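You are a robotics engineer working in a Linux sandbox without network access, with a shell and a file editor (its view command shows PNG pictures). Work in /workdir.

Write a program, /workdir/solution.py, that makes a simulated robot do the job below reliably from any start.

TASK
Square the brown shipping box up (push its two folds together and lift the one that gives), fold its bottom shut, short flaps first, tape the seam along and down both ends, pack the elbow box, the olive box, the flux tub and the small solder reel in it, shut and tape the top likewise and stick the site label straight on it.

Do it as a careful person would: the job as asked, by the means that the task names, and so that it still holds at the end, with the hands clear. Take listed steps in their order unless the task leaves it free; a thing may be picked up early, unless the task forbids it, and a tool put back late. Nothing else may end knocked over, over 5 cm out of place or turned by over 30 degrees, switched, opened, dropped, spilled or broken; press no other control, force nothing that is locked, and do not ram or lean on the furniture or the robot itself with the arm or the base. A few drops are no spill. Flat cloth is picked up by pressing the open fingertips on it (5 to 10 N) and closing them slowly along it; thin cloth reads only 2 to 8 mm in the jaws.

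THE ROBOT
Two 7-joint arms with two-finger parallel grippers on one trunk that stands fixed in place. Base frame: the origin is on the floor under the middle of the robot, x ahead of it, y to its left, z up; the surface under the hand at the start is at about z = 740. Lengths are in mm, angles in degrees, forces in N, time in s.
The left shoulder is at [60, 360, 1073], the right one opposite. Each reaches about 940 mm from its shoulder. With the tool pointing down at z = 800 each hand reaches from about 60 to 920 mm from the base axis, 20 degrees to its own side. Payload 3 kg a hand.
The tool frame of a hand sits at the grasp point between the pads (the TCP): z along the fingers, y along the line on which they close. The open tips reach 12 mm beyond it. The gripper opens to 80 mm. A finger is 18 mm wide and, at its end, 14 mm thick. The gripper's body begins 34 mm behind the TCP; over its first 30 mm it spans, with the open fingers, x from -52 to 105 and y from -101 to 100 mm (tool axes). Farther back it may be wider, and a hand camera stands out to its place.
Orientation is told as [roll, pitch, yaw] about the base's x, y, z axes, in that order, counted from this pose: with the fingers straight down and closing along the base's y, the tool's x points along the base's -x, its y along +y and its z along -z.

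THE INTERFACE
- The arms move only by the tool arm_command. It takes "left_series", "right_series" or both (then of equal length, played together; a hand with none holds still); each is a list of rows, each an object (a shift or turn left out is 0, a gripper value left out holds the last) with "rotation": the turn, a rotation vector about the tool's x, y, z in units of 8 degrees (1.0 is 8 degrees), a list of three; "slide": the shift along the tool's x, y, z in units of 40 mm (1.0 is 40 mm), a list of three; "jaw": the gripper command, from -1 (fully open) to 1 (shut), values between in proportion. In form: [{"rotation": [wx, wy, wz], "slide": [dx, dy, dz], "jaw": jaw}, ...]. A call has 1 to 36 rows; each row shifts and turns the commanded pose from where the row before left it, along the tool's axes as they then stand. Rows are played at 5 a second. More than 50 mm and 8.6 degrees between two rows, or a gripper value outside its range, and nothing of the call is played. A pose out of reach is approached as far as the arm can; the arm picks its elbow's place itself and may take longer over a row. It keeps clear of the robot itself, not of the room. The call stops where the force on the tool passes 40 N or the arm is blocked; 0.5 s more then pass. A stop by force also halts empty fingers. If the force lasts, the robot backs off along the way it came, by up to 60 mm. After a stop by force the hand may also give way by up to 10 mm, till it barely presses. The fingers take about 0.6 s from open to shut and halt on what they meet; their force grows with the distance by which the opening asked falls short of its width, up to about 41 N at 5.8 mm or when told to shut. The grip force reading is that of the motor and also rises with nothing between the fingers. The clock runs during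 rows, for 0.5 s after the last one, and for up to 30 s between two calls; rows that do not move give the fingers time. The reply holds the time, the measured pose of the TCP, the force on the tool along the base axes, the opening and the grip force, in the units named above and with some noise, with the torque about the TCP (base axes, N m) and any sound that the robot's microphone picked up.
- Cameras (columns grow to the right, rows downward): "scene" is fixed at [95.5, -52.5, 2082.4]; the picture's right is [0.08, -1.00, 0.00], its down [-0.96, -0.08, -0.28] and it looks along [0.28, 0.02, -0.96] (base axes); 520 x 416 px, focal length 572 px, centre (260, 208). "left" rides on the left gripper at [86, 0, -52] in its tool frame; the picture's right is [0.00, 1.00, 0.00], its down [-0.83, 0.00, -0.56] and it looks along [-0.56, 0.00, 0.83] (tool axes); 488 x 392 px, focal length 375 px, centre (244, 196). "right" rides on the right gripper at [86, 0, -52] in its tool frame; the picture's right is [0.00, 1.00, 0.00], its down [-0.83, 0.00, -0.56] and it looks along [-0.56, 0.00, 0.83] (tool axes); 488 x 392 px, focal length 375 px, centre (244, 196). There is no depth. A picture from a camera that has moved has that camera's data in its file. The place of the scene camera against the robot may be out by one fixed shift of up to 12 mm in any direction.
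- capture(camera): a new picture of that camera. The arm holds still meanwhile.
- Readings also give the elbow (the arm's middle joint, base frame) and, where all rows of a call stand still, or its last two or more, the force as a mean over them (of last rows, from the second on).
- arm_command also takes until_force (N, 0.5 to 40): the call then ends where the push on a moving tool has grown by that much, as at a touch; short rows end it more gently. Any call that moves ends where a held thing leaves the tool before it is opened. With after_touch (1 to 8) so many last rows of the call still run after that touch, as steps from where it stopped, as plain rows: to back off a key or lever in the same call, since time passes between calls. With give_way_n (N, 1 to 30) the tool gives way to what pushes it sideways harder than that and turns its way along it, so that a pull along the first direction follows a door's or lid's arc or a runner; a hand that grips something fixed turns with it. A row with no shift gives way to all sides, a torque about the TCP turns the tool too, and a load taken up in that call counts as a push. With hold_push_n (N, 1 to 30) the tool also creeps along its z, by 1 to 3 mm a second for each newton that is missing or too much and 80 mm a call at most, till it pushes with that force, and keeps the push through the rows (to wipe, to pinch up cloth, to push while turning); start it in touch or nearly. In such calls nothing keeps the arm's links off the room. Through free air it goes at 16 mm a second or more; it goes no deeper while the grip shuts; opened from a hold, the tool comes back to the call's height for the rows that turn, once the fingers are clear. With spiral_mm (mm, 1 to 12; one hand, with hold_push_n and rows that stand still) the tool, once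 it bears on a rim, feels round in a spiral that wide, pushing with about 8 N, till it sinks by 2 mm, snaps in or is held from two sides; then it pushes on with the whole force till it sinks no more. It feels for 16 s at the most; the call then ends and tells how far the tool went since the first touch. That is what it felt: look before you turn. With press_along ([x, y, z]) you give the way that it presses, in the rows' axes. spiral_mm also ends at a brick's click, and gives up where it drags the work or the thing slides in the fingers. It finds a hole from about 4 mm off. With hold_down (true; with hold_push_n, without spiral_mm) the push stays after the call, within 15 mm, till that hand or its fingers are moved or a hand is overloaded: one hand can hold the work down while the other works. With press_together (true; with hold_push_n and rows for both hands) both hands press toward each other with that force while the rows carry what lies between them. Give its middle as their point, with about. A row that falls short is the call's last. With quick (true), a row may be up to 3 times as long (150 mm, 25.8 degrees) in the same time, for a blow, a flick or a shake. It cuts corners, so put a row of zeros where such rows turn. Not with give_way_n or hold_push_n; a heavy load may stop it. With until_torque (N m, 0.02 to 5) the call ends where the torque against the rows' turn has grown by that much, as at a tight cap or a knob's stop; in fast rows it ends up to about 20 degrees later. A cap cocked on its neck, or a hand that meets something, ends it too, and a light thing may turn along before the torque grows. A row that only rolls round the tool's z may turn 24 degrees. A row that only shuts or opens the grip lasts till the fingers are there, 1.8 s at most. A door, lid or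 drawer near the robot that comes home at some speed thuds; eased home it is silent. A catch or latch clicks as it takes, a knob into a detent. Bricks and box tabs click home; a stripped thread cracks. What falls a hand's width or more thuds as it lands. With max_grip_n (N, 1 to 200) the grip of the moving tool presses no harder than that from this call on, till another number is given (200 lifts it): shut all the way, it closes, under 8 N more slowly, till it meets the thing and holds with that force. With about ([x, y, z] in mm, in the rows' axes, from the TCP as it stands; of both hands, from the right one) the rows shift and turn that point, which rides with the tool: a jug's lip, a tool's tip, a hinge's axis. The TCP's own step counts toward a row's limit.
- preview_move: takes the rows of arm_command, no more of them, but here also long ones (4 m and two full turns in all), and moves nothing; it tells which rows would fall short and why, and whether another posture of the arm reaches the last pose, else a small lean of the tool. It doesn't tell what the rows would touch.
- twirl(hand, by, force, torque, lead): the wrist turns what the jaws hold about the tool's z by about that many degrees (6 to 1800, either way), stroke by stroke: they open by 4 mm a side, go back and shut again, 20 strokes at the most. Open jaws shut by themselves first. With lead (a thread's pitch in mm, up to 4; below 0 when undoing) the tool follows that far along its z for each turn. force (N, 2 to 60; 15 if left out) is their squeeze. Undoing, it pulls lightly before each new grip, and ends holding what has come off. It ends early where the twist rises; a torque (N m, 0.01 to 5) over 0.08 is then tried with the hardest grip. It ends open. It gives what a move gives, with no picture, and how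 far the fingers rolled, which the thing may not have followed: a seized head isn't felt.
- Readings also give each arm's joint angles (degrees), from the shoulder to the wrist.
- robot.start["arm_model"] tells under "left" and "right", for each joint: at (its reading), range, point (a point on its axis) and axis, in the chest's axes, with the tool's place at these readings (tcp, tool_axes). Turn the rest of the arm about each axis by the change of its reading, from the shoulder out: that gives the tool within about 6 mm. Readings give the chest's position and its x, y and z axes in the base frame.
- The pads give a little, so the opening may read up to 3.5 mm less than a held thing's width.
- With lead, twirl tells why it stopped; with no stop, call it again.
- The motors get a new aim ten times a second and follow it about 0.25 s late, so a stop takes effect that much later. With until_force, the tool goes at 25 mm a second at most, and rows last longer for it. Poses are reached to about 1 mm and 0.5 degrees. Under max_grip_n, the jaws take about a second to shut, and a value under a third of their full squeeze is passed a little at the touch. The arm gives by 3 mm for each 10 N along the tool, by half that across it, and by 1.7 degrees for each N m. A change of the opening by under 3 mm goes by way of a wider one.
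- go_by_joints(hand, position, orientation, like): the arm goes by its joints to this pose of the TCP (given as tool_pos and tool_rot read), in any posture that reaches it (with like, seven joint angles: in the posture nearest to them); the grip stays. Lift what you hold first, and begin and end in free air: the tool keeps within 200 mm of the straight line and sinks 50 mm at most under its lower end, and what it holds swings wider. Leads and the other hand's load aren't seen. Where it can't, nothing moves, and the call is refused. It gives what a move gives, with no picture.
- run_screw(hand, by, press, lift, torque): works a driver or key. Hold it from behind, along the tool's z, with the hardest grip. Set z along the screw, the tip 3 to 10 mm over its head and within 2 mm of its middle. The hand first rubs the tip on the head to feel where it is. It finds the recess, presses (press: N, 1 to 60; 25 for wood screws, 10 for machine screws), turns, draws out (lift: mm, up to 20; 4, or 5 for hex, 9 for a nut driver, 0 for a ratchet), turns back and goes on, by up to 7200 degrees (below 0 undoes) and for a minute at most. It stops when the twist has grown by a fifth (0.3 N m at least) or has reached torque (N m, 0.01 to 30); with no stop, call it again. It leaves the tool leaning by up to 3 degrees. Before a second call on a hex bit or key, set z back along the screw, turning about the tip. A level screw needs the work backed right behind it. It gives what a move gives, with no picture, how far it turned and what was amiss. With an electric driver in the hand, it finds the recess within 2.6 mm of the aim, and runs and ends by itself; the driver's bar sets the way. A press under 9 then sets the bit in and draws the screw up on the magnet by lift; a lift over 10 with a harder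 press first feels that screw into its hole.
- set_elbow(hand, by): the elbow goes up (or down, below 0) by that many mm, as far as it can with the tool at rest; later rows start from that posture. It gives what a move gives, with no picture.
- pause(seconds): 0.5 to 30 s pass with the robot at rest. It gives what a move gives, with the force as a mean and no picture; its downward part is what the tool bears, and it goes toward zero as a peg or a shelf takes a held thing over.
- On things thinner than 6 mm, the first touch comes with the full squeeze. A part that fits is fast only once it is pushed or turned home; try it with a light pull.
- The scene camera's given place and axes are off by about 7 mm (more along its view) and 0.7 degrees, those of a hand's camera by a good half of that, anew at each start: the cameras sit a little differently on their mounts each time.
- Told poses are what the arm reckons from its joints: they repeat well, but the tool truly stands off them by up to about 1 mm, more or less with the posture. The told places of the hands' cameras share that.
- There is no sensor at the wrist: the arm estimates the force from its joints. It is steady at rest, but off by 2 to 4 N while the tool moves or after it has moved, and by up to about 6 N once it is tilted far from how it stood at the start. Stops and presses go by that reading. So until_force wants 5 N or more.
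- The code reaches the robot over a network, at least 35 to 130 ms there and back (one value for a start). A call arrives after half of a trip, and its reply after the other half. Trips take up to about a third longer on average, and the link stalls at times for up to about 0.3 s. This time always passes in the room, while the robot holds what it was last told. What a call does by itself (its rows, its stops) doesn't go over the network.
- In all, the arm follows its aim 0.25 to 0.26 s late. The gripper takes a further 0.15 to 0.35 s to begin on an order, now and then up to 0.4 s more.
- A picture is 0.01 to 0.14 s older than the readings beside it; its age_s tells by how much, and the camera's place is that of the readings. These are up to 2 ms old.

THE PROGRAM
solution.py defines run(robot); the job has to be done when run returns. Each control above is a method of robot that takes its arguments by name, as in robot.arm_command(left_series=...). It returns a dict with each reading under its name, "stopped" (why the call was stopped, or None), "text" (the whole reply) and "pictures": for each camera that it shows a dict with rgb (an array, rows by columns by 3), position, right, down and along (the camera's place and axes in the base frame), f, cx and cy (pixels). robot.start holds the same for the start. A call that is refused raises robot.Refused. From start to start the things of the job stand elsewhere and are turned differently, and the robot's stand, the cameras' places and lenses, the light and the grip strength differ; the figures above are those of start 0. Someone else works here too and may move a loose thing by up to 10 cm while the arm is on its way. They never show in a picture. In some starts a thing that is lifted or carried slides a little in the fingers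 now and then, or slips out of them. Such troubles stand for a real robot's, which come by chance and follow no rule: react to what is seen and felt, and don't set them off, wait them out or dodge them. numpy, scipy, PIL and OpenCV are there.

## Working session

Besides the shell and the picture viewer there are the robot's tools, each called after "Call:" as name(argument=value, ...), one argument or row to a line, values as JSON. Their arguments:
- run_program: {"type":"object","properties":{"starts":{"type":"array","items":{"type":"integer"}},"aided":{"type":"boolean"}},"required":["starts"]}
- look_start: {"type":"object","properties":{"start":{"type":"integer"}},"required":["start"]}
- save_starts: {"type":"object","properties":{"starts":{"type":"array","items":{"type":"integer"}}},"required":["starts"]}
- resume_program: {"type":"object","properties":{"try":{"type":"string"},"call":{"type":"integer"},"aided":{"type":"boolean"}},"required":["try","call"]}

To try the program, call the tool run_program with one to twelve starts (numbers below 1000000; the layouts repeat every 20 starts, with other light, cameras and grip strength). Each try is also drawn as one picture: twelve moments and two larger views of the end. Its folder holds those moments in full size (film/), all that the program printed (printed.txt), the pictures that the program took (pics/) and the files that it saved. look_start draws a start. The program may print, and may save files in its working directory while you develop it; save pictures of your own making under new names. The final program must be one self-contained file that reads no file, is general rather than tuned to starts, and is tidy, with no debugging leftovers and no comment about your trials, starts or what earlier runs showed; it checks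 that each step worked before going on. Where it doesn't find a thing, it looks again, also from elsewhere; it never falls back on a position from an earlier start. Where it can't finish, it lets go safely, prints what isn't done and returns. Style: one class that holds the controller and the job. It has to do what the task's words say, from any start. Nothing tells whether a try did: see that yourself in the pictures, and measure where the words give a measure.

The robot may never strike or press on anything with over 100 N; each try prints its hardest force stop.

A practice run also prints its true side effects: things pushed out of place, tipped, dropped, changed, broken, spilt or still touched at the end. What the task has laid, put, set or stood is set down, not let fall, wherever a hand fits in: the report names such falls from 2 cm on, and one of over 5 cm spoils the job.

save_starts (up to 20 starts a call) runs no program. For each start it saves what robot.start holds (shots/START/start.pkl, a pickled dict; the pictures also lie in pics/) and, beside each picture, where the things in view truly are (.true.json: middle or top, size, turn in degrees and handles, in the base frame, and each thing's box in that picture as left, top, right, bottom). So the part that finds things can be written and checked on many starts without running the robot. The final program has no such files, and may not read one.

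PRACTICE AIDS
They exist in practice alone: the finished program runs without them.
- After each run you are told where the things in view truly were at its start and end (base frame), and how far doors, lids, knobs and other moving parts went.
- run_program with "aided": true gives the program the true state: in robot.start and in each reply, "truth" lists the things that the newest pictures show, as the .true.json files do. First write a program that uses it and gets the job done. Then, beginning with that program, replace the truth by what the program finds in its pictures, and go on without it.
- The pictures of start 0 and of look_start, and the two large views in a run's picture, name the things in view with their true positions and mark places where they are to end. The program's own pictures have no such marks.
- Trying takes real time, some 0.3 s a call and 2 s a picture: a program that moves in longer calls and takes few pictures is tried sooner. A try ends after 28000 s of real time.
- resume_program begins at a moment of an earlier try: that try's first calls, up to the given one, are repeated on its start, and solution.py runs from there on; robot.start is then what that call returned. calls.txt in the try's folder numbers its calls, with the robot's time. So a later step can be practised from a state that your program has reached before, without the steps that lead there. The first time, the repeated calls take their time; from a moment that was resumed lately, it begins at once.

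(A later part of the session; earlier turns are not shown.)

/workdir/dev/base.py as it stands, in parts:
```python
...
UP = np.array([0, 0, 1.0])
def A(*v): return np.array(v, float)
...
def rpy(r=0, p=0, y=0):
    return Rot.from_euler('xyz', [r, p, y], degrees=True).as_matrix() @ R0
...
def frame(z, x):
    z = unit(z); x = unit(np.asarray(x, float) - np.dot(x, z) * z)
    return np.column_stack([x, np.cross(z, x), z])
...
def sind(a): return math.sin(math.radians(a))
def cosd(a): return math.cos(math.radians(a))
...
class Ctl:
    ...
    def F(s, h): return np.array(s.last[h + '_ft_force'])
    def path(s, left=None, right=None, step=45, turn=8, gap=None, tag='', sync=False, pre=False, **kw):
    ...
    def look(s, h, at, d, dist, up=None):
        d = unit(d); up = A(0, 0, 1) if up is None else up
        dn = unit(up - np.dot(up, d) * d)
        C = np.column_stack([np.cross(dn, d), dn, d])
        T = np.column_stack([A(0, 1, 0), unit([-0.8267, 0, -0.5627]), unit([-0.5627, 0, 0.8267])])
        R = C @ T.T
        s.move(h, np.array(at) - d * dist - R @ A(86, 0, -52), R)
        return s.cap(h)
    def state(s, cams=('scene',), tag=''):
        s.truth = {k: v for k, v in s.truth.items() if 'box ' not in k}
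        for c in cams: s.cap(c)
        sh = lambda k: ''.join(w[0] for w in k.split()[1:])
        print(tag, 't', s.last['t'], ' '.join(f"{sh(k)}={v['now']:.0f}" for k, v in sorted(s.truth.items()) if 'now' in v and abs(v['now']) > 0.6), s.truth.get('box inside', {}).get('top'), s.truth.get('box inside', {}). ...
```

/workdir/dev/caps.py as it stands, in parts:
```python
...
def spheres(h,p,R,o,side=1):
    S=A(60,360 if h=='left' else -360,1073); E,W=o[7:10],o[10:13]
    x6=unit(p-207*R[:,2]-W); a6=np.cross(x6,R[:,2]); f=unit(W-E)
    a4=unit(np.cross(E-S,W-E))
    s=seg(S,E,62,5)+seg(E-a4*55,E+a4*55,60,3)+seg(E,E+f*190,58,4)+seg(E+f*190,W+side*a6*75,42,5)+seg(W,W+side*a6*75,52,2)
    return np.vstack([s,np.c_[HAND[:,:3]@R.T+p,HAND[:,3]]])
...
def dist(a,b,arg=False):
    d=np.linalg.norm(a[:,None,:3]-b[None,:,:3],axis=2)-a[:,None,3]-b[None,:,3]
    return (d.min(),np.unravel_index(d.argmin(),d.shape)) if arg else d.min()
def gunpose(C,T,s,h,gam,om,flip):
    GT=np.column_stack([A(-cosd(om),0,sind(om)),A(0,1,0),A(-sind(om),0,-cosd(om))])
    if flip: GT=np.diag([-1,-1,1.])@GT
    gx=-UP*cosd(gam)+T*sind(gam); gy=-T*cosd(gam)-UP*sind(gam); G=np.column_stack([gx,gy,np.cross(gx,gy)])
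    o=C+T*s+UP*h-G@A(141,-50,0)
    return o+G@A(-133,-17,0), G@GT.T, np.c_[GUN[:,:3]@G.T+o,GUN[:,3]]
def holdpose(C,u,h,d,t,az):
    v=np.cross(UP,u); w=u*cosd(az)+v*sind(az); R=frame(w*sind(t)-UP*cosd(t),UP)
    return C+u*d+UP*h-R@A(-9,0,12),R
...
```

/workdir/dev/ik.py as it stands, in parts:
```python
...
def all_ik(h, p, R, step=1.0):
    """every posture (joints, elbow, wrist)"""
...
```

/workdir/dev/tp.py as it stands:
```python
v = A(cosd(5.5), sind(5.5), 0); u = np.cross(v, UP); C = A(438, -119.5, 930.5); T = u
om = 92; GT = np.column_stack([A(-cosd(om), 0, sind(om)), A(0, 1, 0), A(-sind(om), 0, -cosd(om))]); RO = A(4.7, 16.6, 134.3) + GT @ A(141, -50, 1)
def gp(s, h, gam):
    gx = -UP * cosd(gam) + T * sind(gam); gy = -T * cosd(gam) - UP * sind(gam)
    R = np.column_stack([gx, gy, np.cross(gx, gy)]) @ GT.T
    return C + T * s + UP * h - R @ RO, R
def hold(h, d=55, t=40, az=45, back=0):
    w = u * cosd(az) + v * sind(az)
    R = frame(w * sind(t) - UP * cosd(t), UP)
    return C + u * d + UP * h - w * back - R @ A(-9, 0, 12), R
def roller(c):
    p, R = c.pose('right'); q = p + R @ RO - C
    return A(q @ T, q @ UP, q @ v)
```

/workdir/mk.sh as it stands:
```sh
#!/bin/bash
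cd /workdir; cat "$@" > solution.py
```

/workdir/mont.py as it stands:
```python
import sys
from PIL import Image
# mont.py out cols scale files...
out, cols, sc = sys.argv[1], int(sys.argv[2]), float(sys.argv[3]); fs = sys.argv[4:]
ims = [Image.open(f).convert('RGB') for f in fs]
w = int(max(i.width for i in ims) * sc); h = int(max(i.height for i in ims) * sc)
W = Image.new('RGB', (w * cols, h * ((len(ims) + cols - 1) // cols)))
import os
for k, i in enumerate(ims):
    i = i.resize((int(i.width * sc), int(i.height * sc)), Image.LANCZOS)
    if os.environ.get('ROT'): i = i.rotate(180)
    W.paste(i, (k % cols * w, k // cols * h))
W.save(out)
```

```bash
cd /workdir
cat > dev/c4.py <<'EOF'
from caps import *
pl,Rl=A(352.2,-178.8,1015.2),rpy(0.1,42.1,-142.4); pr,Rr=A(421.4,37.4,1212.8),rpy(8.3,-1.9,5.2)
ol=all_ik('left',pl,Rl); ol=ol[np.linalg.norm(ol[:,7:10]-A(210,193,1310),axis=1).argmin()]
o=all_ik('right',pr,Rr); o=o[np.linalg.norm(o[:,7:10]-A(67,-321,1397),axis=1).argmin()]
print('calib',dist(spheres('left',pl,Rl,ol,-1),spheres('right',pr,Rr,o,1),True))
def ev(C,om,flip,g0,d,t,az,out):
    u=A(0,-1,0); pl,Rl=holdpose(C,u,0,d,t,az)
    if out: pl=pl+A(-out,0,65)
    ol=all_ik('left',pl,Rl,3); ol=ol[(ol[:,13]>15)&(ol[:,9]>1000)&(abs(ol[:,0])<110)&(ol[:,4]>-100)&(ol[:,4]<-20)]
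    if not len(ol): return 'none'
    res=np.full(len(ol),1e3); mr=1e3
    for s,h,g in ((-160,-45,g0),(-137,-45,g0),(-110,12,0))+(((-160,85,-15),(-50,85,-15),(50,85,-15)) if out else ()):
        pr,Rr,g=gunpose(C,u,s,h,g,om,flip); o=all_ik('right',pr,Rr,4); o=o[(o[:,9]>1150)&(abs(o[:,4])<60)]
        if not len(o): return 'reach'
        o=o[o[:,13].argmax()]; mr=min(mr,o[3]); sr=np.vstack([spheres('right',pr,Rr,o,1),g])
        res=np.minimum(res,[dist(spheres('left',pl,Rl,x,-1),sr) for x in ol])
    return [(int(a),int(res[abs(ol[:,4]-a).argmin()])) for a in (-80,-60,-40)], 'q4',int(ol[:,3].min()),int(mr)
for C in (A(480,-160,930),A(550,-160,930),A(480,-160,848),A(550,-160,848),A(480,-110,930)):
  for om,flip,g0 in ((90,0,0),(90,1,0),(90,1,15)):
    for d,t,az in ((20,42,122),):
        print(C,om,flip,g0,d,ev(C,om,flip,g0,d,t,az,0),ev(C,om,flip,g0,d,t,az,80))
EOF
cd dev; python3 c4.py
```

```text
calib (np.float64(29.846426786669298), (np.int64(11), np.int64(26)))
[ 480. -160.  930.] 90 0 0 20 ([(-80, 2), (-60, 23), (-40, 64)], 'q4', 89, 100) ([(-80, 1), (-60, 1), (-40, 1)], 'q4', 96, 99)
[ 480. -160.  930.] 90 1 0 20 ([(-80, 58), (-60, 64), (-40, 64)], 'q4', 89, 101) ([(-80, 1), (-60, 1), (-40, 1)], 'q4', 96, 101)
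[ 480. -160.  930.] 90 1 15 20 ([(-80, 24), (-60, 20), (-40, 35)], 'q4', 89, 79) ([(-80, 1), (-60, 1), (-40, 1)], 'q4', 96, 79)
[ 550. -160.  930.] 90 0 0 20 ([(-80, 28), (-60, 50), (-40, 64)], 'q4', 79, 88) ([(-80, 1), (-60, 1), (-40, 1)], 'q4', 89, 87)
[ 550. -160.  930.] 90 1 0 20 ([(-80, 64), (-60, 64), (-40, 64)], 'q4', 79, 87) ([(-80, 1), (-60, 1), (-40, 1)], 'q4', 89, 87)
[ 550. -160.  930.] 90 1 15 20 ([(-80, 52), (-60, 28), (-40, 26)], 'q4', 79, 61) ([(-80, 0), (-60, 0), (-40, 1)], 'q4', 89, 61)
[ 480. -160.  848.] 90 0 0 20 ([(-80, 11), (-60, 22), (-40, 31)], 'q4', 89, 110) ([(-80, 1), (-60, 0), (-40, 1)], 'q4', 97, 110)
[ 480. -160.  848.] 90 1 0 20 ([(-80, 42), (-60, 48), (-40, 64)], 'q4', 89, 110) ([(-80, 1), (-60, 1), (-40, 1)], 'q4', 97, 110)
[ 480. -160.  848.] 90 1 15 20 ([(-80, -11), (-60, 0), (-40, 37)], 'q4', 89, 89) ([(-80, -7), (-60, 1), (-40, 1)], 'q4', 97, 89)
[ 550. -160.  848.] 90 0 0 20 ([(-80, 31), (-60, 52), (-40, 64)], 'q4', 79, 99) ([(-80, 1), (-60, 1), (-40, 1)], 'q4', 90, 99)
[ 550. -160.  848.] 90 1 0 20 ([(-80, 64), (-60, 64), (-40, 64)], 'q4', 79, 99) ([(-80, 1), (-60, 1), (-40, 1)], 'q4', 90, 99)
[ 550. -160.  848.] 90 1 15 20 ([(-80, 35), (-60, 41), (-40, 45)], 'q4', 79, 74) ([(-80, 1), (-60, 1), (-40, 1)], 'q4', 90, 74)
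[ 480. -110.  930.] 90 0 0 20 ([(-80, -8), (-60, 39), (-40, 64)], 'q4', 101, 94) ([(-80, 1), (-60, 1), (-40, 1)], 'q4', 107, 94)
[ 480. -110.  930.] 90 1 0 20 ([(-80, 46), (-60, 55), (-40, 64)], 'q4', 101, 93) ([(-80, 1), (-60, 1), (-40, 1)], 'q4', 107, 93)
[ 480. -110.  930.] 90 1 15 20 ([(-80, 0), (-60, 0), (-40, 8)], 'q4', 101, 64) ([(-80, -10), (-60, -8), (-40, 1)], 'q4', 107, 64)
```

```bash
cd /workdir && cat > dev/e1.py <<'EOF'
def run(robot):
    global C
    C = A(433, -118, 930.5)
    c = Ctl(robot)
    def rep(tag): c.state(('left', 'right'), tag=f'{tag} ro {roller(c)} {c.F("left")} {c.F("right")} {c.last["right_finger_gap"]} {c.truth.get("box", {}).get("centre")} {c.truth.get("box", {}).get("yaw")}')
    def js(h): print('   ', h, c.last[h + '_joint angles'], c.last[h + '_elbow'])
    H = lambda h, d=-85: hold(h, d, 40, 0.01)
    p = c.cmd['left']
    c.path(left=[(p[0] - u * 130, p[1]), (H(40)[0] - v * 60, hold(0, 0, 40, 50)[1]), H(30)], tag='in'); c.path(left=[H(-7)], step=12, tag='hold'); js('left'); rep('hold')
    c.cmd['right'] = gp(92, 9, -20)[0] * 0 + c.cmd['right'][0] - UP * 4, c.cmd['right'][1]
    c.path(right=[gp(105, 4, -52)], step=20, turn=5); rep('lean')
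    c.path(right=[gp(124 + 3 * sind(a), 4 * cosd(a), -52) for a in (0, 45, 90)], step=6); rep('corner')
    c.path(right=[gp(126, -20, -52)], step=6); rep('down')
    c.path(right=[gp(126, -50, -52)], step=6); rep('down'); js('right')
    for g in (-47, -42, -37):
        c.path(right=[gp(130, -52, g)], step=6, turn=3); rep(g)
    c.path(right=[gp(170, -52, -37)], step=10); rep('off')
EOF
./mk.sh dev/base.py dev/ik.py dev/tp.py dev/e1.py; tail -1 runs/030_start9/calls.txt
```

```text
264 315.5 s capture
```

Call:
resume_program(
  try="030_start9",
  call=264,
  aided=true,
)

```text
start 9: the program ran to its end; ended at 337 s after 28 calls; force stops 0; side effects: order box back bottom is still touched; order box front bottom is still touched; order gun is still touched; picture: runs/032_start9/film.png
truly, at the start (base frame, mm): brown shipping box middle [445.0, -85.0, 742.0], turned -90.0 degrees; elbow box middle [450.0, 225.0, 764.0], turned -90.0 degrees; brown shipping box inside top [400.0, -85.0, 828.0], turned -90.0 degrees; olive box middle [360.0, 128.0, 760.0], turned -90.0 degrees; flux tub middle [450.0, 125.0, 764.0], turned -90.0 degrees; small solder reel middle [360.0, 230.0, 759.0], turned -90.0 degrees; site label middle [589.0, 140.0, 815.0], turned -90.0 degrees; brown shipping box front top flap middle [539.0, -85.0, 742.0], turned to 0.0 degrees (shut 90.0, open 0.0); brown shipping box back top flap middle [539.0, -255.0, 752.0], turned to 0.0 degrees (shut 90.0, open 0.0); brown shipping box left top flap middle [535.0, -50.0, 749.0], turned to 0.0 degrees (shut 90.0, open 0.0); shipping box leaflet middle [815.0, -170.0, 873.0], turned -90.0 degrees; brown shipping box back wall middle [445.0, -255.0, 752.0], turned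 to 178.0 degrees (shut 90.0, open 0.0); brown shipping box left wall middle [445.0, -50.0, 749.0], turned to 2.0 degrees (shut 90.0, open 0.0); brown shipping box front bottom flap middle [351.0, -85.0, 742.0], turned to 0.0 degrees (shut 90.0, open 0.0); brown shipping box left bottom flap middle [355.0, -50.0, 749.0], turned to 0.0 degrees (shut 90.0, open 0.0); brown shipping box back bottom flap middle [351.0, -255.0, 752.0], turned to 0.0 degrees (shut 90.0, open 0.0)
truly, at the end (base frame, mm): brown shipping box middle [346.0, -127.0, 876.0], turned -84.0 degrees; elbow box middle [450.0, 225.0, 764.0], turned -90.0 degrees; brown shipping box inside top [433.0, -118.0, 921.0], turned -84.0 degrees; olive box middle [361.0, 128.0, 760.0], turned -90.0 degrees; flux tub middle [454.0, 128.0, 764.0], turned -100.0 degrees; small solder reel middle [360.0, 230.0, 759.0], turned -90.0 degrees; site label middle [589.0, 140.0, 815.0], turned -90.0 degrees; brown shipping box left bottom flap middle [425.0, -41.0, 923.0], turned to 89.8 degrees (shut 90.0, open 0.0); brown shipping box left wall middle [421.0, 2.0, 876.0], turned to 89.1 degrees (shut 90.0, open 0.0); brown shipping box front bottom flap middle [389.0, -123.0, 927.0], turned to 90.1 degrees (shut 90.0, open 0.0); brown shipping box back bottom flap middle [476.0, -116.0, 927.0], turned to 90.1 degrees (shut 90.0, open 0.0); brown shipping box back wall middle [519.0, -112.0, 876.0], turned to 90.9 degrees (shut 90.0, open 0.0); red tape gun middle [453.0, -337.0, 1022.0], turned 96.0 degrees; brown shipping box left top flap middle [421.0, 2.0, 786.0], turned to -0.0 degrees (shut 90.0, open 0.0); brown shipping box right bottom flap middle [441.0, -198.0, 923.0], turned to 89.8 degrees (shut 90.0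, open 0.0); brown shipping box front top flap middle [348.0, -127.0, 783.0], turned to 2.5 degrees (shut 90.0, open 0.0)
truly, parts that move: brown shipping box front top flap turns from 90 (shut) to 0 (open) degrees: 0 at the start, 0 to 4.3 on the way, 2.5 at the end; brown shipping box back top flap turns from 90 (shut) to 0 (open) degrees: 0 at the start, -0.8 to 1.2 on the way, 0.4 at the end; brown shipping box left top flap turns from 90 (shut) to 0 (open) degrees: 0 at the start, 0 to 0 on the way, -0 at the end; brown shipping box back wall turns from 90 (shut) to 0 (open) degrees: 178 at the start, 90.7 to 178 on the way, 90.9 at the end; brown shipping box left wall turns from 90 (shut) to 0 (open) degrees: 2 at the start, 2 to 89.3 on the way, 89.1 at the end; brown shipping box front bottom flap turns from 90 (shut) to 0 (open) degrees: 0 at the start, 0 to 90.3 on the way, 90.1 at the end; brown shipping box left bottom flap turns from 90 (shut) to 0 (open) degrees: 0 at the start, 0 to 90 on the way, 89.8 at the end; brown shipping box back bottom flap turns from 90 (shut) to 0 (open) degrees: 0 at the start, 0 to 90.1 on the way, 90.1 at the end
.1 -32.3 945.5] err [-0.7  0.3  7. ] 0.2 F [-3.8 -0.6 22.1] gap 79.5 
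    left [-14.3, 31.1, 52.3, 115.8, -156.7, -21.1, -76.2] [276.0, 347.9, 1318.1]
hold ro [95.2 13.5  5.3] [-3.8 -0.6 22.1] [0.3 0.5 6.2] 21.8 [346.0, -127.0, 876.0] -84.0 t 321.6 bbf=87 bw=91 fbf=87 ftf=2 lbf=90 lw=89 rbf=90 [433.0, -118.0, 921.0] -84.0 tilt 90
   >> heard: rip
 r [ 462.8 -419.9 1134.8] err [ 1.9 -1.8  4.4] 0.7 F [ 0.8 -0.2  2.9] gap 21.8 
lean ro [108.3   7.   -0.7] [-2.8  0.3 15.6] [ 0.8 -0.2  2.9] 21.8 [346.0, -127.0, 876.0] -84.0 t 324.7 bbf=90 bw=91 fbf=90 ftf=3 lbf=90 lw=89 rbf=90 [432.0, -118.0, 921.0] -84.0 tilt 90
 r [ 464.4 -441.8 1129.5] err [ 1.4 -1.8  3.1] 2.6 F [ 1.5 -0.1 -3.2] gap 21.8 
corner ro [138.   -5.6  -0.6] [-3.7  1.  15.4] [ 1.5 -0.1 -3.2] 21.8 [346.0, -127.0, 876.0] -84.0 t 326.6 bbf=90 bw=91 fbf=90 ftf=3 lbf=90 lw=89 rbf=90 [432.0, -118.0, 921.0] -84.0 tilt 90
 r [ 464.2 -441.2 1110.3] err [ 1.3 -2.1  3.9] 2.0 F [ 0.8 -2.2 -2.2] gap 21.8 
down ro [134.9 -22.5  -0.7] [-4.4  0.6 16.1] [ 0.8 -2.2 -2.2] 21.8 [346.0, -127.0, 876.0] -84.0 t 328.2 bbf=90 bw=91 fbf=90 ftf=3 lbf=90 lw=89 rbf=90 [433.0, -118.0, 921.0] -84.0 tilt 90
 r [ 463.5 -441.2 1081.5] err [ 0.6 -2.1  5.1] 1.8 F [ 1.3 -1.7 -2.9] gap 21.8 
down ro [134.5 -51.   -0.7] [-3.   1.3 15. ] [ 1.3 -1.7 -2.9] 21.8 [346.0, -127.0, 876.0] -84.0 t 330.7 bbf=90 bw=91 fbf=90 ftf=2 lbf=90 lw=89 rbf=90 [433.0, -118.0, 921.0] -84.0 tilt 90
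    right [65.0, -80.2, -75.3, 132.8, -24.4, 80.0, 12.1] [1.9, -673.0, 1146.9]
 r [ 462.5 -426.7 1095.7] err [ 0.9 -1.4  5. ] 1.4 F [ 1.2 -2.1 -4.4] gap 21.8 
-47 ro [136.8 -51.4  -0.1] [-3.1  0.5 15.3] [ 1.2 -2.1 -4.4] 21.8 [346.0, -127.0, 876.0] -84.0 t 332.2 bbf=90 bw=91 fbf=90 ftf=2 lbf=90 lw=89 rbf=90 [433.0, -118.0, 921.0] -84.0 tilt 90
 r [ 461.  -407.4 1110. ] err [ 1.2 -1.2  4.5] 1.3 F [ 0.9 -1.7 -5.4] gap 21.8 
-42 ro [136.1 -50.8  -0.6] [-2.7  1.6 16.2] [ 0.9 -1.7 -5.4] 21.8 [346.0, -127.0, 876.0] -84.0 t 333.9 bbf=90 bw=91 fbf=90 ftf=2 lbf=90 lw=89 rbf=90 [433.0, -118.0, 921.0] -84.0 tilt 90
   >> heard: snap
-37 ro [137.5 -52.3  -0.7] [-2.8  1.3 15.4] [ 0.6 -2.2 -4.1] 21.8 [346.0, -127.0, 876.0] -84.0 t 335.6 bbf=90 bw=91 fbf=90 ftf=2 lbf=90 lw=89 rbf=90 [433.0, -118.0, 921.0] -84.0 tilt 90
 r [ 462.9 -427.2 1123.3] err [ 1.3 -1.5  4.8] 1.3 F [ 0.1 -0.1 -4. ] gap 21.8 
off ro [176.7 -50.1  -0.5] [-3.   2.5 15.8] [ 0.1 -0.1 -4. ] 21.8 [346.0, -127.0, 876.0] -84.0 t 337.1 bbf=90 bw=91 fbf=90 ftf=2 lbf=90 lw=89 rbf=90 [433.0, -118.0, 921.0] -84.0 tilt 90
```

```bash
cd /workdir && cat > dev/e1.py <<'EOF'
def run(robot):
    global C
    C = A(433, -118, 930.5)
    c = Ctl(robot)
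    def rep(tag): c.state(('left', 'right'), tag=f'{tag} ro {roller(c)} {c.F("left")} {c.F("right")} {c.last["right_finger_gap"]} {c.truth.get("box", {}).get("centre")} {c.truth.get("box", {}).get("yaw")}')
    def js(h): print('   ', h, c.last[h + '_joint angles'], c.last[h + '_elbow'])
    def H(h, t=30, d=85):
        R = frame(u * sind(t) - UP * cosd(t), -u)
        return C - u * d + UP * h - R @ A(9, 0, 12), R
    p = c.cmd['left']
    c.path(left=[(p[0] - u * 130, p[1]), H(30)], tag='in'); c.path(left=[H(-7)], step=12, tag='hold'); js('left'); rep('hold')
    c.cmd['right'] = c.cmd['right'][0] + A(0, 0, -3), c.cmd['right'][1]
    c.path(right=[gp(105, 2, -52)], step=20, turn=5); rep('lean')
    c.path(right=[gp(120, 0, -52), gp(122, -10, -52), gp(118, -18, -52)], step=6); rep('corner')
    c.path(right=[gp(118, -35, -52)], step=6); rep('down')
    c.path(right=[gp(118, -52, -52)], step=6); rep('down'); js('right')
    for g in (-47, -42, -37):
        c.path(right=[gp(122, -54, g)], step=6, turn=3); rep(g)
    c.path(right=[gp(200, -52, -37)], step=10); rep('off')
    c.path(right=[gp(300, -20, -37)], step=10); rep('off')
EOF
./mk.sh dev/base.py dev/ik.py dev/tp.py dev/e1.py
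```

```text
(no output)
```

Call:
resume_program(
  try="030_start9",
  call=264,
  aided=true,
)

```text
start 9: the program ran to its end; ended at 338 s after 31 calls; force stops 0; side effects: order box back bottom is still touched; order box front bottom is still touched; order gun is still touched; picture: runs/033_start9/film.png
truly, at the start (base frame, mm): brown shipping box middle [445.0, -85.0, 742.0], turned -90.0 degrees; elbow box middle [450.0, 225.0, 764.0], turned -90.0 degrees; brown shipping box inside top [400.0, -85.0, 828.0], turned -90.0 degrees; olive box middle [360.0, 128.0, 760.0], turned -90.0 degrees; flux tub middle [450.0, 125.0, 764.0], turned -90.0 degrees; small solder reel middle [360.0, 230.0, 759.0], turned -90.0 degrees; site label middle [589.0, 140.0, 815.0], turned -90.0 degrees; brown shipping box front top flap middle [539.0, -85.0, 742.0], turned to 0.0 degrees (shut 90.0, open 0.0); brown shipping box back top flap middle [539.0, -255.0, 752.0], turned to 0.0 degrees (shut 90.0, open 0.0); brown shipping box left top flap middle [535.0, -50.0, 749.0], turned to 0.0 degrees (shut 90.0, open 0.0); shipping box leaflet middle [815.0, -170.0, 873.0], turned -90.0 degrees; brown shipping box back wall middle [445.0, -255.0, 752.0], turned to 178.0 degrees (shut 90.0, open 0.0); brown shipping box left wall middle [445.0, -50.0, 749.0], turned to 2.0 degrees (shut 90.0, open 0.0); brown shipping box front bottom flap middle [351.0, -85.0, 742.0], turned to 0.0 degrees (shut 90.0, open 0.0); brown shipping box left bottom flap middle [355.0, -50.0, 749.0], turned to 0.0 degrees (shut 90.0, open 0.0); brown shipping box back bottom flap middle [351.0, -255.0, 752.0], turned to 0.0 degrees (shut 90.0, open 0.0)
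truly, at the end (base frame, mm): brown shipping box middle [348.0, -127.0, 876.0], turned -84.0 degrees; elbow box middle [450.0, 225.0, 764.0], turned -90.0 degrees; brown shipping box inside top [434.0, -118.0, 921.0], turned -84.0 degrees; olive box middle [361.0, 128.0, 760.0], turned -90.0 degrees; flux tub middle [454.0, 128.0, 764.0], turned -100.0 degrees; small solder reel middle [360.0, 230.0, 759.0], turned -90.0 degrees; site label middle [589.0, 140.0, 815.0], turned -90.0 degrees; brown shipping box left bottom flap middle [426.0, -41.0, 923.0], turned to 89.9 degrees (shut 90.0, open 0.0); brown shipping box left wall middle [422.0, 2.0, 876.0], turned to 89.1 degrees (shut 90.0, open 0.0); brown shipping box front bottom flap middle [391.0, -123.0, 927.0], turned to 90.1 degrees (shut 90.0, open 0.0); brown shipping box back bottom flap middle [478.0, -116.0, 927.0], turned to 90.1 degrees (shut 90.0, open 0.0); brown shipping box back wall middle [521.0, -112.0, 876.0], turned to 90.9 degrees (shut 90.0, open 0.0); red tape gun middle [468.0, -479.0, 1047.0], turned 95.0 degrees; brown shipping box left top flap middle [422.0, 2.0, 786.0], turned to -0.0 degrees (shut 90.0, open 0.0); brown shipping box right bottom flap middle [443.0, -198.0, 923.0], turned to 89.9 degrees (shut 90.0, open 0.0); brown shipping box front top flap middle [349.0, -127.0, 783.0], turned to 1.5 degrees (shut 90.0, open 0.0)
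truly, parts that move: brown shipping box front top flap turns from 90 (shut) to 0 (open) degrees: 0 at the start, 0 to 2.7 on the way, 1.5 at the end; brown shipping box back top flap turns from 90 (shut) to 0 (open) degrees: 0 at the start, 0 to 0 on the way, 0 at the end; brown shipping box left top flap turns from 90 (shut) to 0 (open) degrees: 0 at the start, 0 to 0 on the way, -0 at the end; brown shipping box back wall turns from 90 (shut) to 0 (open) degrees: 178 at the start, 90.9 to 178 on the way, 90.9 at the end; brown shipping box left wall turns from 90 (shut) to 0 (open) degrees: 2 at the start, 2 to 89.1 on the way, 89.1 at the end; brown shipping box front bottom flap turns from 90 (shut) to 0 (open) degrees: 0 at the start, 0 to 90.1 on the way, 90.1 at the end; brown shipping box left bottom flap turns from 90 (shut) to 0 (open) degrees: 0 at the start, 0 to 89.9 on the way, 89.9 at the end; brown shipping box back bottom flap turns from 90 (shut) to 0 (open) degrees: 0 at the start, 0 to 90.1 on the way, 90.1 at the end
[ 0.5 -0.6  2.6] gap 21.8 
lean ro [106.4   5.5  -0.5] [-1.5  2.3 13.5] [ 0.5 -0.6  2.6] 21.8 [348.0, -127.0, 876.0] -84.0 t 322.8 bbf=90 bw=91 fbf=90 ftf=2 lbf=90 lw=89 rbf=90 [434.0, -118.0, 921.0] -84.0 tilt 90
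 r [ 463.8 -434.  1114.6] err [ 1.6 -2.9  6.2] 1.4 F [ 1.9 -1.7  8.4] gap 22.9 
corner ro [116.4  -7.    0.3] [-1.7  1.5 13. ] [ 1.9 -1.7  8.4] 22.9 [348.0, -127.0, 876.0] -84.0 t 324.9 bbf=90 bw=91 fbf=90 ftf=2 lbf=90 lw=89 rbf=90 [434.0, -118.0, 921.0] -84.0 tilt 90
   >> heard: rip
 r [ 462.6 -434.5 1097.4] err [ 0.4 -3.4  6. ] 1.6 F [ 0.3 -1.8  8. ] gap 24.4 
down ro [116.1 -23.5  -0.9] [-3.   2.1 13. ] [ 0.3 -1.8  8. ] 24.4 [348.0, -127.0, 876.0] -84.0 t 326.1 bbf=90 bw=91 fbf=90 ftf=2 lbf=90 lw=89 rbf=90 [434.0, -118.0, 921.0] -84.0 tilt 90
 r [ 463.2 -434.8 1080.6] err [ 1.  -3.7  6.2] 2.0 F [ 0.4 -2.5  8.3] gap 25.9 
down ro [115.1 -38.8  -0.7] [-3.3  1.2 11.9] [ 0.4 -2.5  8.3] 25.9 [348.0, -127.0, 876.0] -84.0 t 327.4 bbf=90 bw=91 fbf=90 ftf=2 lbf=90 lw=89 rbf=90 [434.0, -118.0, 921.0] -84.0 tilt 90
    right [65.2, -81.7, -76.5, 133.4, -22.6, 79.0, 11.9] [3.0, -675.1, 1137.9]
   >> heard: rip
 r [ 462.3 -421.  1093.6] err [ 1.5 -3.7  4.9] 1.7 F [ 1.2 -2.1  5. ] gap 26.6 
-47 ro [119.6 -43.8  -0.3] [-3.1  1.7 12.3] [ 1.2 -2.1  5. ] 26.6 [348.0, -127.0, 876.0] -84.0 t 328.9 bbf=90 bw=91 fbf=90 ftf=2 lbf=90 lw=89 rbf=90 [434.0, -118.0, 921.0] -84.0 tilt 90
 r [ 460.3 -401.  1109.3] err [ 1.3 -2.8  5.8] 1.5 F [ 1.  -3.   8.7] gap 27.4 
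-42 ro [119.  -44.   -0.3] [-2.8  2.8 12.9] [ 1.  -3.   8.7] 27.4 [348.0, -127.0, 876.0] -84.0 t 330.6 bbf=90 bw=91 fbf=90 ftf=2 lbf=90 lw=89 rbf=90 [434.0, -118.0, 921.0] -84.0 tilt 90
   >> heard: rip
 r [ 458.1 -380.7 1122.2] err [ 1.1 -2.8  5.7] 1.5 F [ 1.9 -3.2  6.5] gap 27.8 
-37 ro [118.7 -44.6  -0.7] [-2.3  0.8 12.1] [ 1.9 -3.2  6.5] 27.8 [348.0, -127.0, 876.0] -84.0 t 332.3 bbf=90 bw=91 fbf=90 ftf=2 lbf=90 lw=89 rbf=90 [434.0, -118.0, 921.0] -84.0 tilt 90
   >> heard: rip, snap
 r [ 465.5 -457.  1122.2] err [ 1.  -1.4  3.7] 2.2 F [ 1.1 -0.5 -4.6] gap 24.4 
off ro [210.4 -53.3  -1.8] [-2.3  2.2 13.1] [ 1.1 -0.5 -4.6] 24.4 [348.0, -127.0, 876.0] -84.0 t 335.3 bbf=90 bw=91 fbf=90 ftf=1 lbf=90 lw=89 rbf=90 [434.0, -118.0, 921.0] -84.0 tilt 90
 r [ 476.3 -556.3 1157.5] err [ 2.2 -1.2  7. ] 1.7 F [ 1.   0.1 -4.1] gap 24.1 
off ro [308.2 -16.8   0.3] [-1.7  1.  12.5] [ 1.   0.1 -4.1] 24.1 [348.0, -127.0, 876.0] -84.0 t 338.2 bbf=90 bw=91 fbf=90 ftf=2 lbf=90 lw=89 rbf=90 [434.0, -118.0, 921.0] -84.0 tilt 90
```

```bash
cd /workdir && python3 - <<'EOF'
s=open('dev/e1.py').read()
a=s.index("    c.path(right=[gp(105, 2, -52)]")
s=s[:a]+"""    c.path(right=[gp(105, 3, -52)], step=20, turn=5); rep('lean')
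    c.path(right=[gp(128, 3, -52), gp(136, -5, -52), gp(128, -14, -52), gp(122, -15, -52)], step=6); rep('corner')
    c.path(right=[gp(120, -35, -52)], step=6); rep('down')
    c.path(right=[gp(120, -52, -52)], step=6); rep('down'); js('right')
    for g in (-47, -42, -37):
        c.path(right=[gp(124, -54, g)], step=6, turn=3); rep(g)
    c.path(right=[gp(200, -52, -37)], step=10); rep('off')
    c.path(right=[gp(400, 0, -20)], left=[H(100)])
    c.look('left', C + T * 124 - UP * 20, [0.3, 0.6, -1], 220, up=A(0, 1, 0))
"""
s=s.replace('{c.F("right")}','{c.F("right")} {c.last["right_wrist_torque"]}')
open('dev/e1.py','w').write(s)
EOF
./mk.sh dev/base.py dev/ik.py dev/tp.py dev/e1.py
```

```text
(no output)
```

Call:
resume_program(
  try="030_start9",
  call=264,
  aided=true,
)

```text
start 9: the program ran to its end; ended at 343 s after 31 calls; force stops 0; side effects: order gun is still touched; picture: runs/034_start9/film.png
truly, at the start (base frame, mm): brown shipping box middle [445.0, -85.0, 742.0], turned -90.0 degrees; elbow box middle [450.0, 225.0, 764.0], turned -90.0 degrees; brown shipping box inside top [400.0, -85.0, 828.0], turned -90.0 degrees; olive box middle [360.0, 128.0, 760.0], turned -90.0 degrees; flux tub middle [450.0, 125.0, 764.0], turned -90.0 degrees; small solder reel middle [360.0, 230.0, 759.0], turned -90.0 degrees; site label middle [589.0, 140.0, 815.0], turned -90.0 degrees; brown shipping box front top flap middle [539.0, -85.0, 742.0], turned to 0.0 degrees (shut 90.0, open 0.0); brown shipping box back top flap middle [539.0, -255.0, 752.0], turned to 0.0 degrees (shut 90.0, open 0.0); brown shipping box left top flap middle [535.0, -50.0, 749.0], turned to 0.0 degrees (shut 90.0, open 0.0); shipping box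 leaflet middle [815.0, -170.0, 873.0], turned -90.0 degrees; brown shipping box back wall middle [445.0, -255.0, 752.0], turned to 178.0 degrees (shut 90.0, open 0.0); brown shipping box left wall middle [445.0, -50.0, 749.0], turned to 2.0 degrees (shut 90.0, open 0.0); brown shipping box front bottom flap middle [351.0, -85.0, 742.0], turned to 0.0 degrees (shut 90.0, open 0.0); brown shipping box left bottom flap middle [355.0, -50.0, 749.0], turned to 0.0 degrees (shut 90.0, open 0.0); brown shipping box back bottom flap middle [351.0, -255.0, 752.0], turned to 0.0 degrees (shut 90.0, open 0.0)
truly, at the end (base frame, mm): brown shipping box middle [347.0, -127.0, 876.0], turned -84.0 degrees; elbow box middle [450.0, 225.0, 764.0], turned -90.0 degrees; brown shipping box inside top [434.0, -118.0, 921.0], turned -84.0 degrees; olive box middle [361.0, 128.0, 760.0], turned -90.0 degrees; flux tub middle [454.0, 128.0, 764.0], turned -100.0 degrees; small solder reel middle [360.0, 230.0, 759.0], turned -90.0 degrees; site label middle [589.0, 140.0, 815.0], turned -90.0 degrees; brown shipping box right bottom flap middle [442.0, -198.0, 923.0], turned to 89.7 degrees (shut 90.0, open 0.0); red tape gun middle [473.0, -521.0, 1085.0], turned 95.0 degrees; brown shipping box right wall middle [446.0, -241.0, 876.0], turned to 89.1 degrees (shut 90.0, open 0.0); brown shipping box front bottom flap middle [390.0, -123.0, 927.0], turned to 89.9 degrees (shut 90.0, open 0.0); brown shipping box back bottom flap middle [477.0, -116.0, 927.0], turned to 89.8 degrees (shut 90.0, open 0.0); brown shipping box back wall middle [520.0, -112.0, 876.0], turned to 90.9 degrees (shut 90.0, open 0.0); brown shipping box left bottom flap middle [426.0, -41.0, 923.0], turned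 to 89.7 degrees (shut 90.0, open 0.0); brown shipping box right top flap middle [446.0, -241.0, 787.0], turned to -0.0 degrees (shut 90.0, open 0.0); brown shipping box front top flap middle [349.0, -127.0, 783.0], turned to 1.7 degrees (shut 90.0, open 0.0)
truly, parts that move: brown shipping box front top flap turns from 90 (shut) to 0 (open) degrees: 0 at the start, 0 to 2.7 on the way, 1.7 at the end; brown shipping box back top flap turns from 90 (shut) to 0 (open) degrees: 0 at the start, 0 to 0 on the way, 0 at the end; brown shipping box left top flap turns from 90 (shut) to 0 (open) degrees: 0 at the start, 0 to 0 on the way, -0 at the end; brown shipping box back wall turns from 90 (shut) to 0 (open) degrees: 178 at the start, 90.9 to 178 on the way, 90.9 at the end; brown shipping box left wall turns from 90 (shut) to 0 (open) degrees: 2 at the start, 2 to 89.1 on the way, 89.1 at the end; brown shipping box front bottom flap turns from 90 (shut) to 0 (open) degrees: 0 at the start, 0 to 89.9 on the way, 89.9 at the end; brown shipping box left bottom flap turns from 90 (shut) to 0 (open) degrees: 0 at the start, 0 to 89.7 on the way, 89.7 at the end; brown shipping box back bottom flap turns from 90 (shut) to 0 (open) degrees: 0 at the start, 0 to 89.8 on the way, 89.8 at the end
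ip
 r [ 461.7 -419.  1133.3] err [ 0.8 -0.9  3.9] 0.7 F [ 0.6 -0.5  1.5] gap 22.2 
lean ro [107.3   5.5  -1.7] [-2.   2.6 14.5] [ 0.6 -0.5  1.5] [0.44, -0.24, -0.09] 22.2 [347.0, -127.0, 876.0] -84.0 t 322.8 bbf=90 bw=91 fbf=90 ftf=2 lbf=90 lw=89 rbf=90 [434.0, -118.0, 921.0] -84.0 tilt 90
   >> heard: rip
 r [ 463.5 -437.3 1115.5] err [ 1.  -2.2  4.1] 2.4 F [ 0.7 -4.7 -3.7] gap 22.2 
corner ro [132.7 -19.   -0.3] [-3.9  2.3 13.2] [ 0.7 -4.7 -3.7] [-1.11, -0.38, -0.07] 22.2 [348.0, -127.0, 876.0] -84.0 t 325.6 bbf=90 bw=91 fbf=90 ftf=2 lbf=90 lw=89 rbf=90 [434.0, -118.0, 921.0] -84.0 tilt 90
 r [ 463.3 -435.9 1095.6] err [ 1.  -2.8  4.2] 2.6 F [ 1.8 -4.7 -2.8] gap 22.2 
down ro [132.  -39.5  -0.4] [-3.9  2.4 13. ] [ 1.8 -4.7 -2.8] [-1.47, -0.23, 0.04] 22.2 [348.0, -127.0, 876.0] -84.0 t 327.1 bbf=90 bw=91 fbf=90 ftf=2 lbf=90 lw=89 rbf=90 [434.0, -118.0, 921.0] -84.0 tilt 90
 r [ 463.9 -436.3 1078.3] err [ 1.6 -3.2  3.9] 2.4 F [ 1.5 -4.5 -2.4] gap 22.2 
down ro [131.8 -56.2   0.2] [-4.   2.5 13.8] [ 1.5 -4.5 -2.4] [-1.23, -0.28, 0.04] 22.2 [348.0, -127.0, 876.0] -84.0 t 328.4 bbf=90 bw=91 fbf=90 ftf=2 lbf=90 lw=89 rbf=90 [434.0, -118.0, 921.0] -84.0 tilt 90
    right [65.1, -79.9, -75.4, 133.6, -24.9, 79.1, 12.5] [3.0, -673.0, 1148.9]
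 r [ 462.4 -421.3 1092.2] err [ 1.4 -2.   3.5] 1.5 F [ 0.6 -1.7 -5.3] gap 22.2 
-47 ro [131.4 -54.9  -0.9] [-2.7  1.8 12.7] [ 0.6 -1.7 -5.3] [-0.74, -0.26, -0.31] 22.2 [348.0, -127.0, 876.0] -84.0 t 329.9 bbf=90 bw=91 fbf=90 ftf=2 lbf=90 lw=89 rbf=90 [434.0, -118.0, 921.0] -84.0 tilt 90
   >> heard: snap
 r [ 461.  -402.5 1106.7] err [ 1.8 -2.3  3.2] 1.6 F [ 1.8 -3.8 -4.1] gap 22.2 
-42 ro [132.5 -54.9  -1. ] [-2.9  2.2 13.9] [ 1.8 -3.8 -4.1] [-0.9, -0.24, -0.06] 22.2 [348.0, -127.0, 876.0] -84.0 t 331.6 bbf=90 bw=91 fbf=90 ftf=2 lbf=90 lw=89 rbf=90 [434.0, -118.0, 921.0] -84.0 tilt 90
 r [ 459.2 -382.8 1120.1] err [ 2.  -2.9  3.6] 1.8 F [ 1.6 -6.6 -1.8] gap 22.2 
-37 ro [134.7 -54.7   0.3] [-2.4  3.7 14.7] [ 1.6 -6.6 -1.8] [-0.98, -0.25, -0.27] 22.2 [348.0, -127.0, 876.0] -84.0 t 333.5 bbf=90 bw=91 fbf=90 ftf=2 lbf=90 lw=89 rbf=90 [434.0, -118.0, 921.0] -84.0 tilt 90
 r [ 466.2 -455.8 1122.9] err [ 1.7 -0.2  4.4] 1.5 F [ 0.7  0.1 -4. ] gap 22.2 
off ro [206.3 -51.   -0.8] [-1.7  3.7 14.8] [ 0.7  0.1 -4. ] [-0.45, -0.04, -0.09] 22.2 [348.0, -127.0, 876.0] -84.0 t 335.8 bbf=90 bw=91 fbf=90 ftf=2 lbf=90 lw=89 rbf=90 [434.0, -118.0, 921.0] -84.0 tilt 90
 r [ 478.5 -578.2 1209. ] err [2.1 0.6 8.3] 1.3 F [ 0.4  0.2 -4.6] gap 22.2
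```

```bash
cd /workdir && python3 mont.py v/a.png 3 0.9 $(ls runs/034_start9/pics/*right.png | tail -2 | head -1) $(ls runs/034_start9/pics/*left.png | tail -1) $(ls runs/034_start9/pics/*right.png | tail -4 | head -1)
```

```text
(no output)
```

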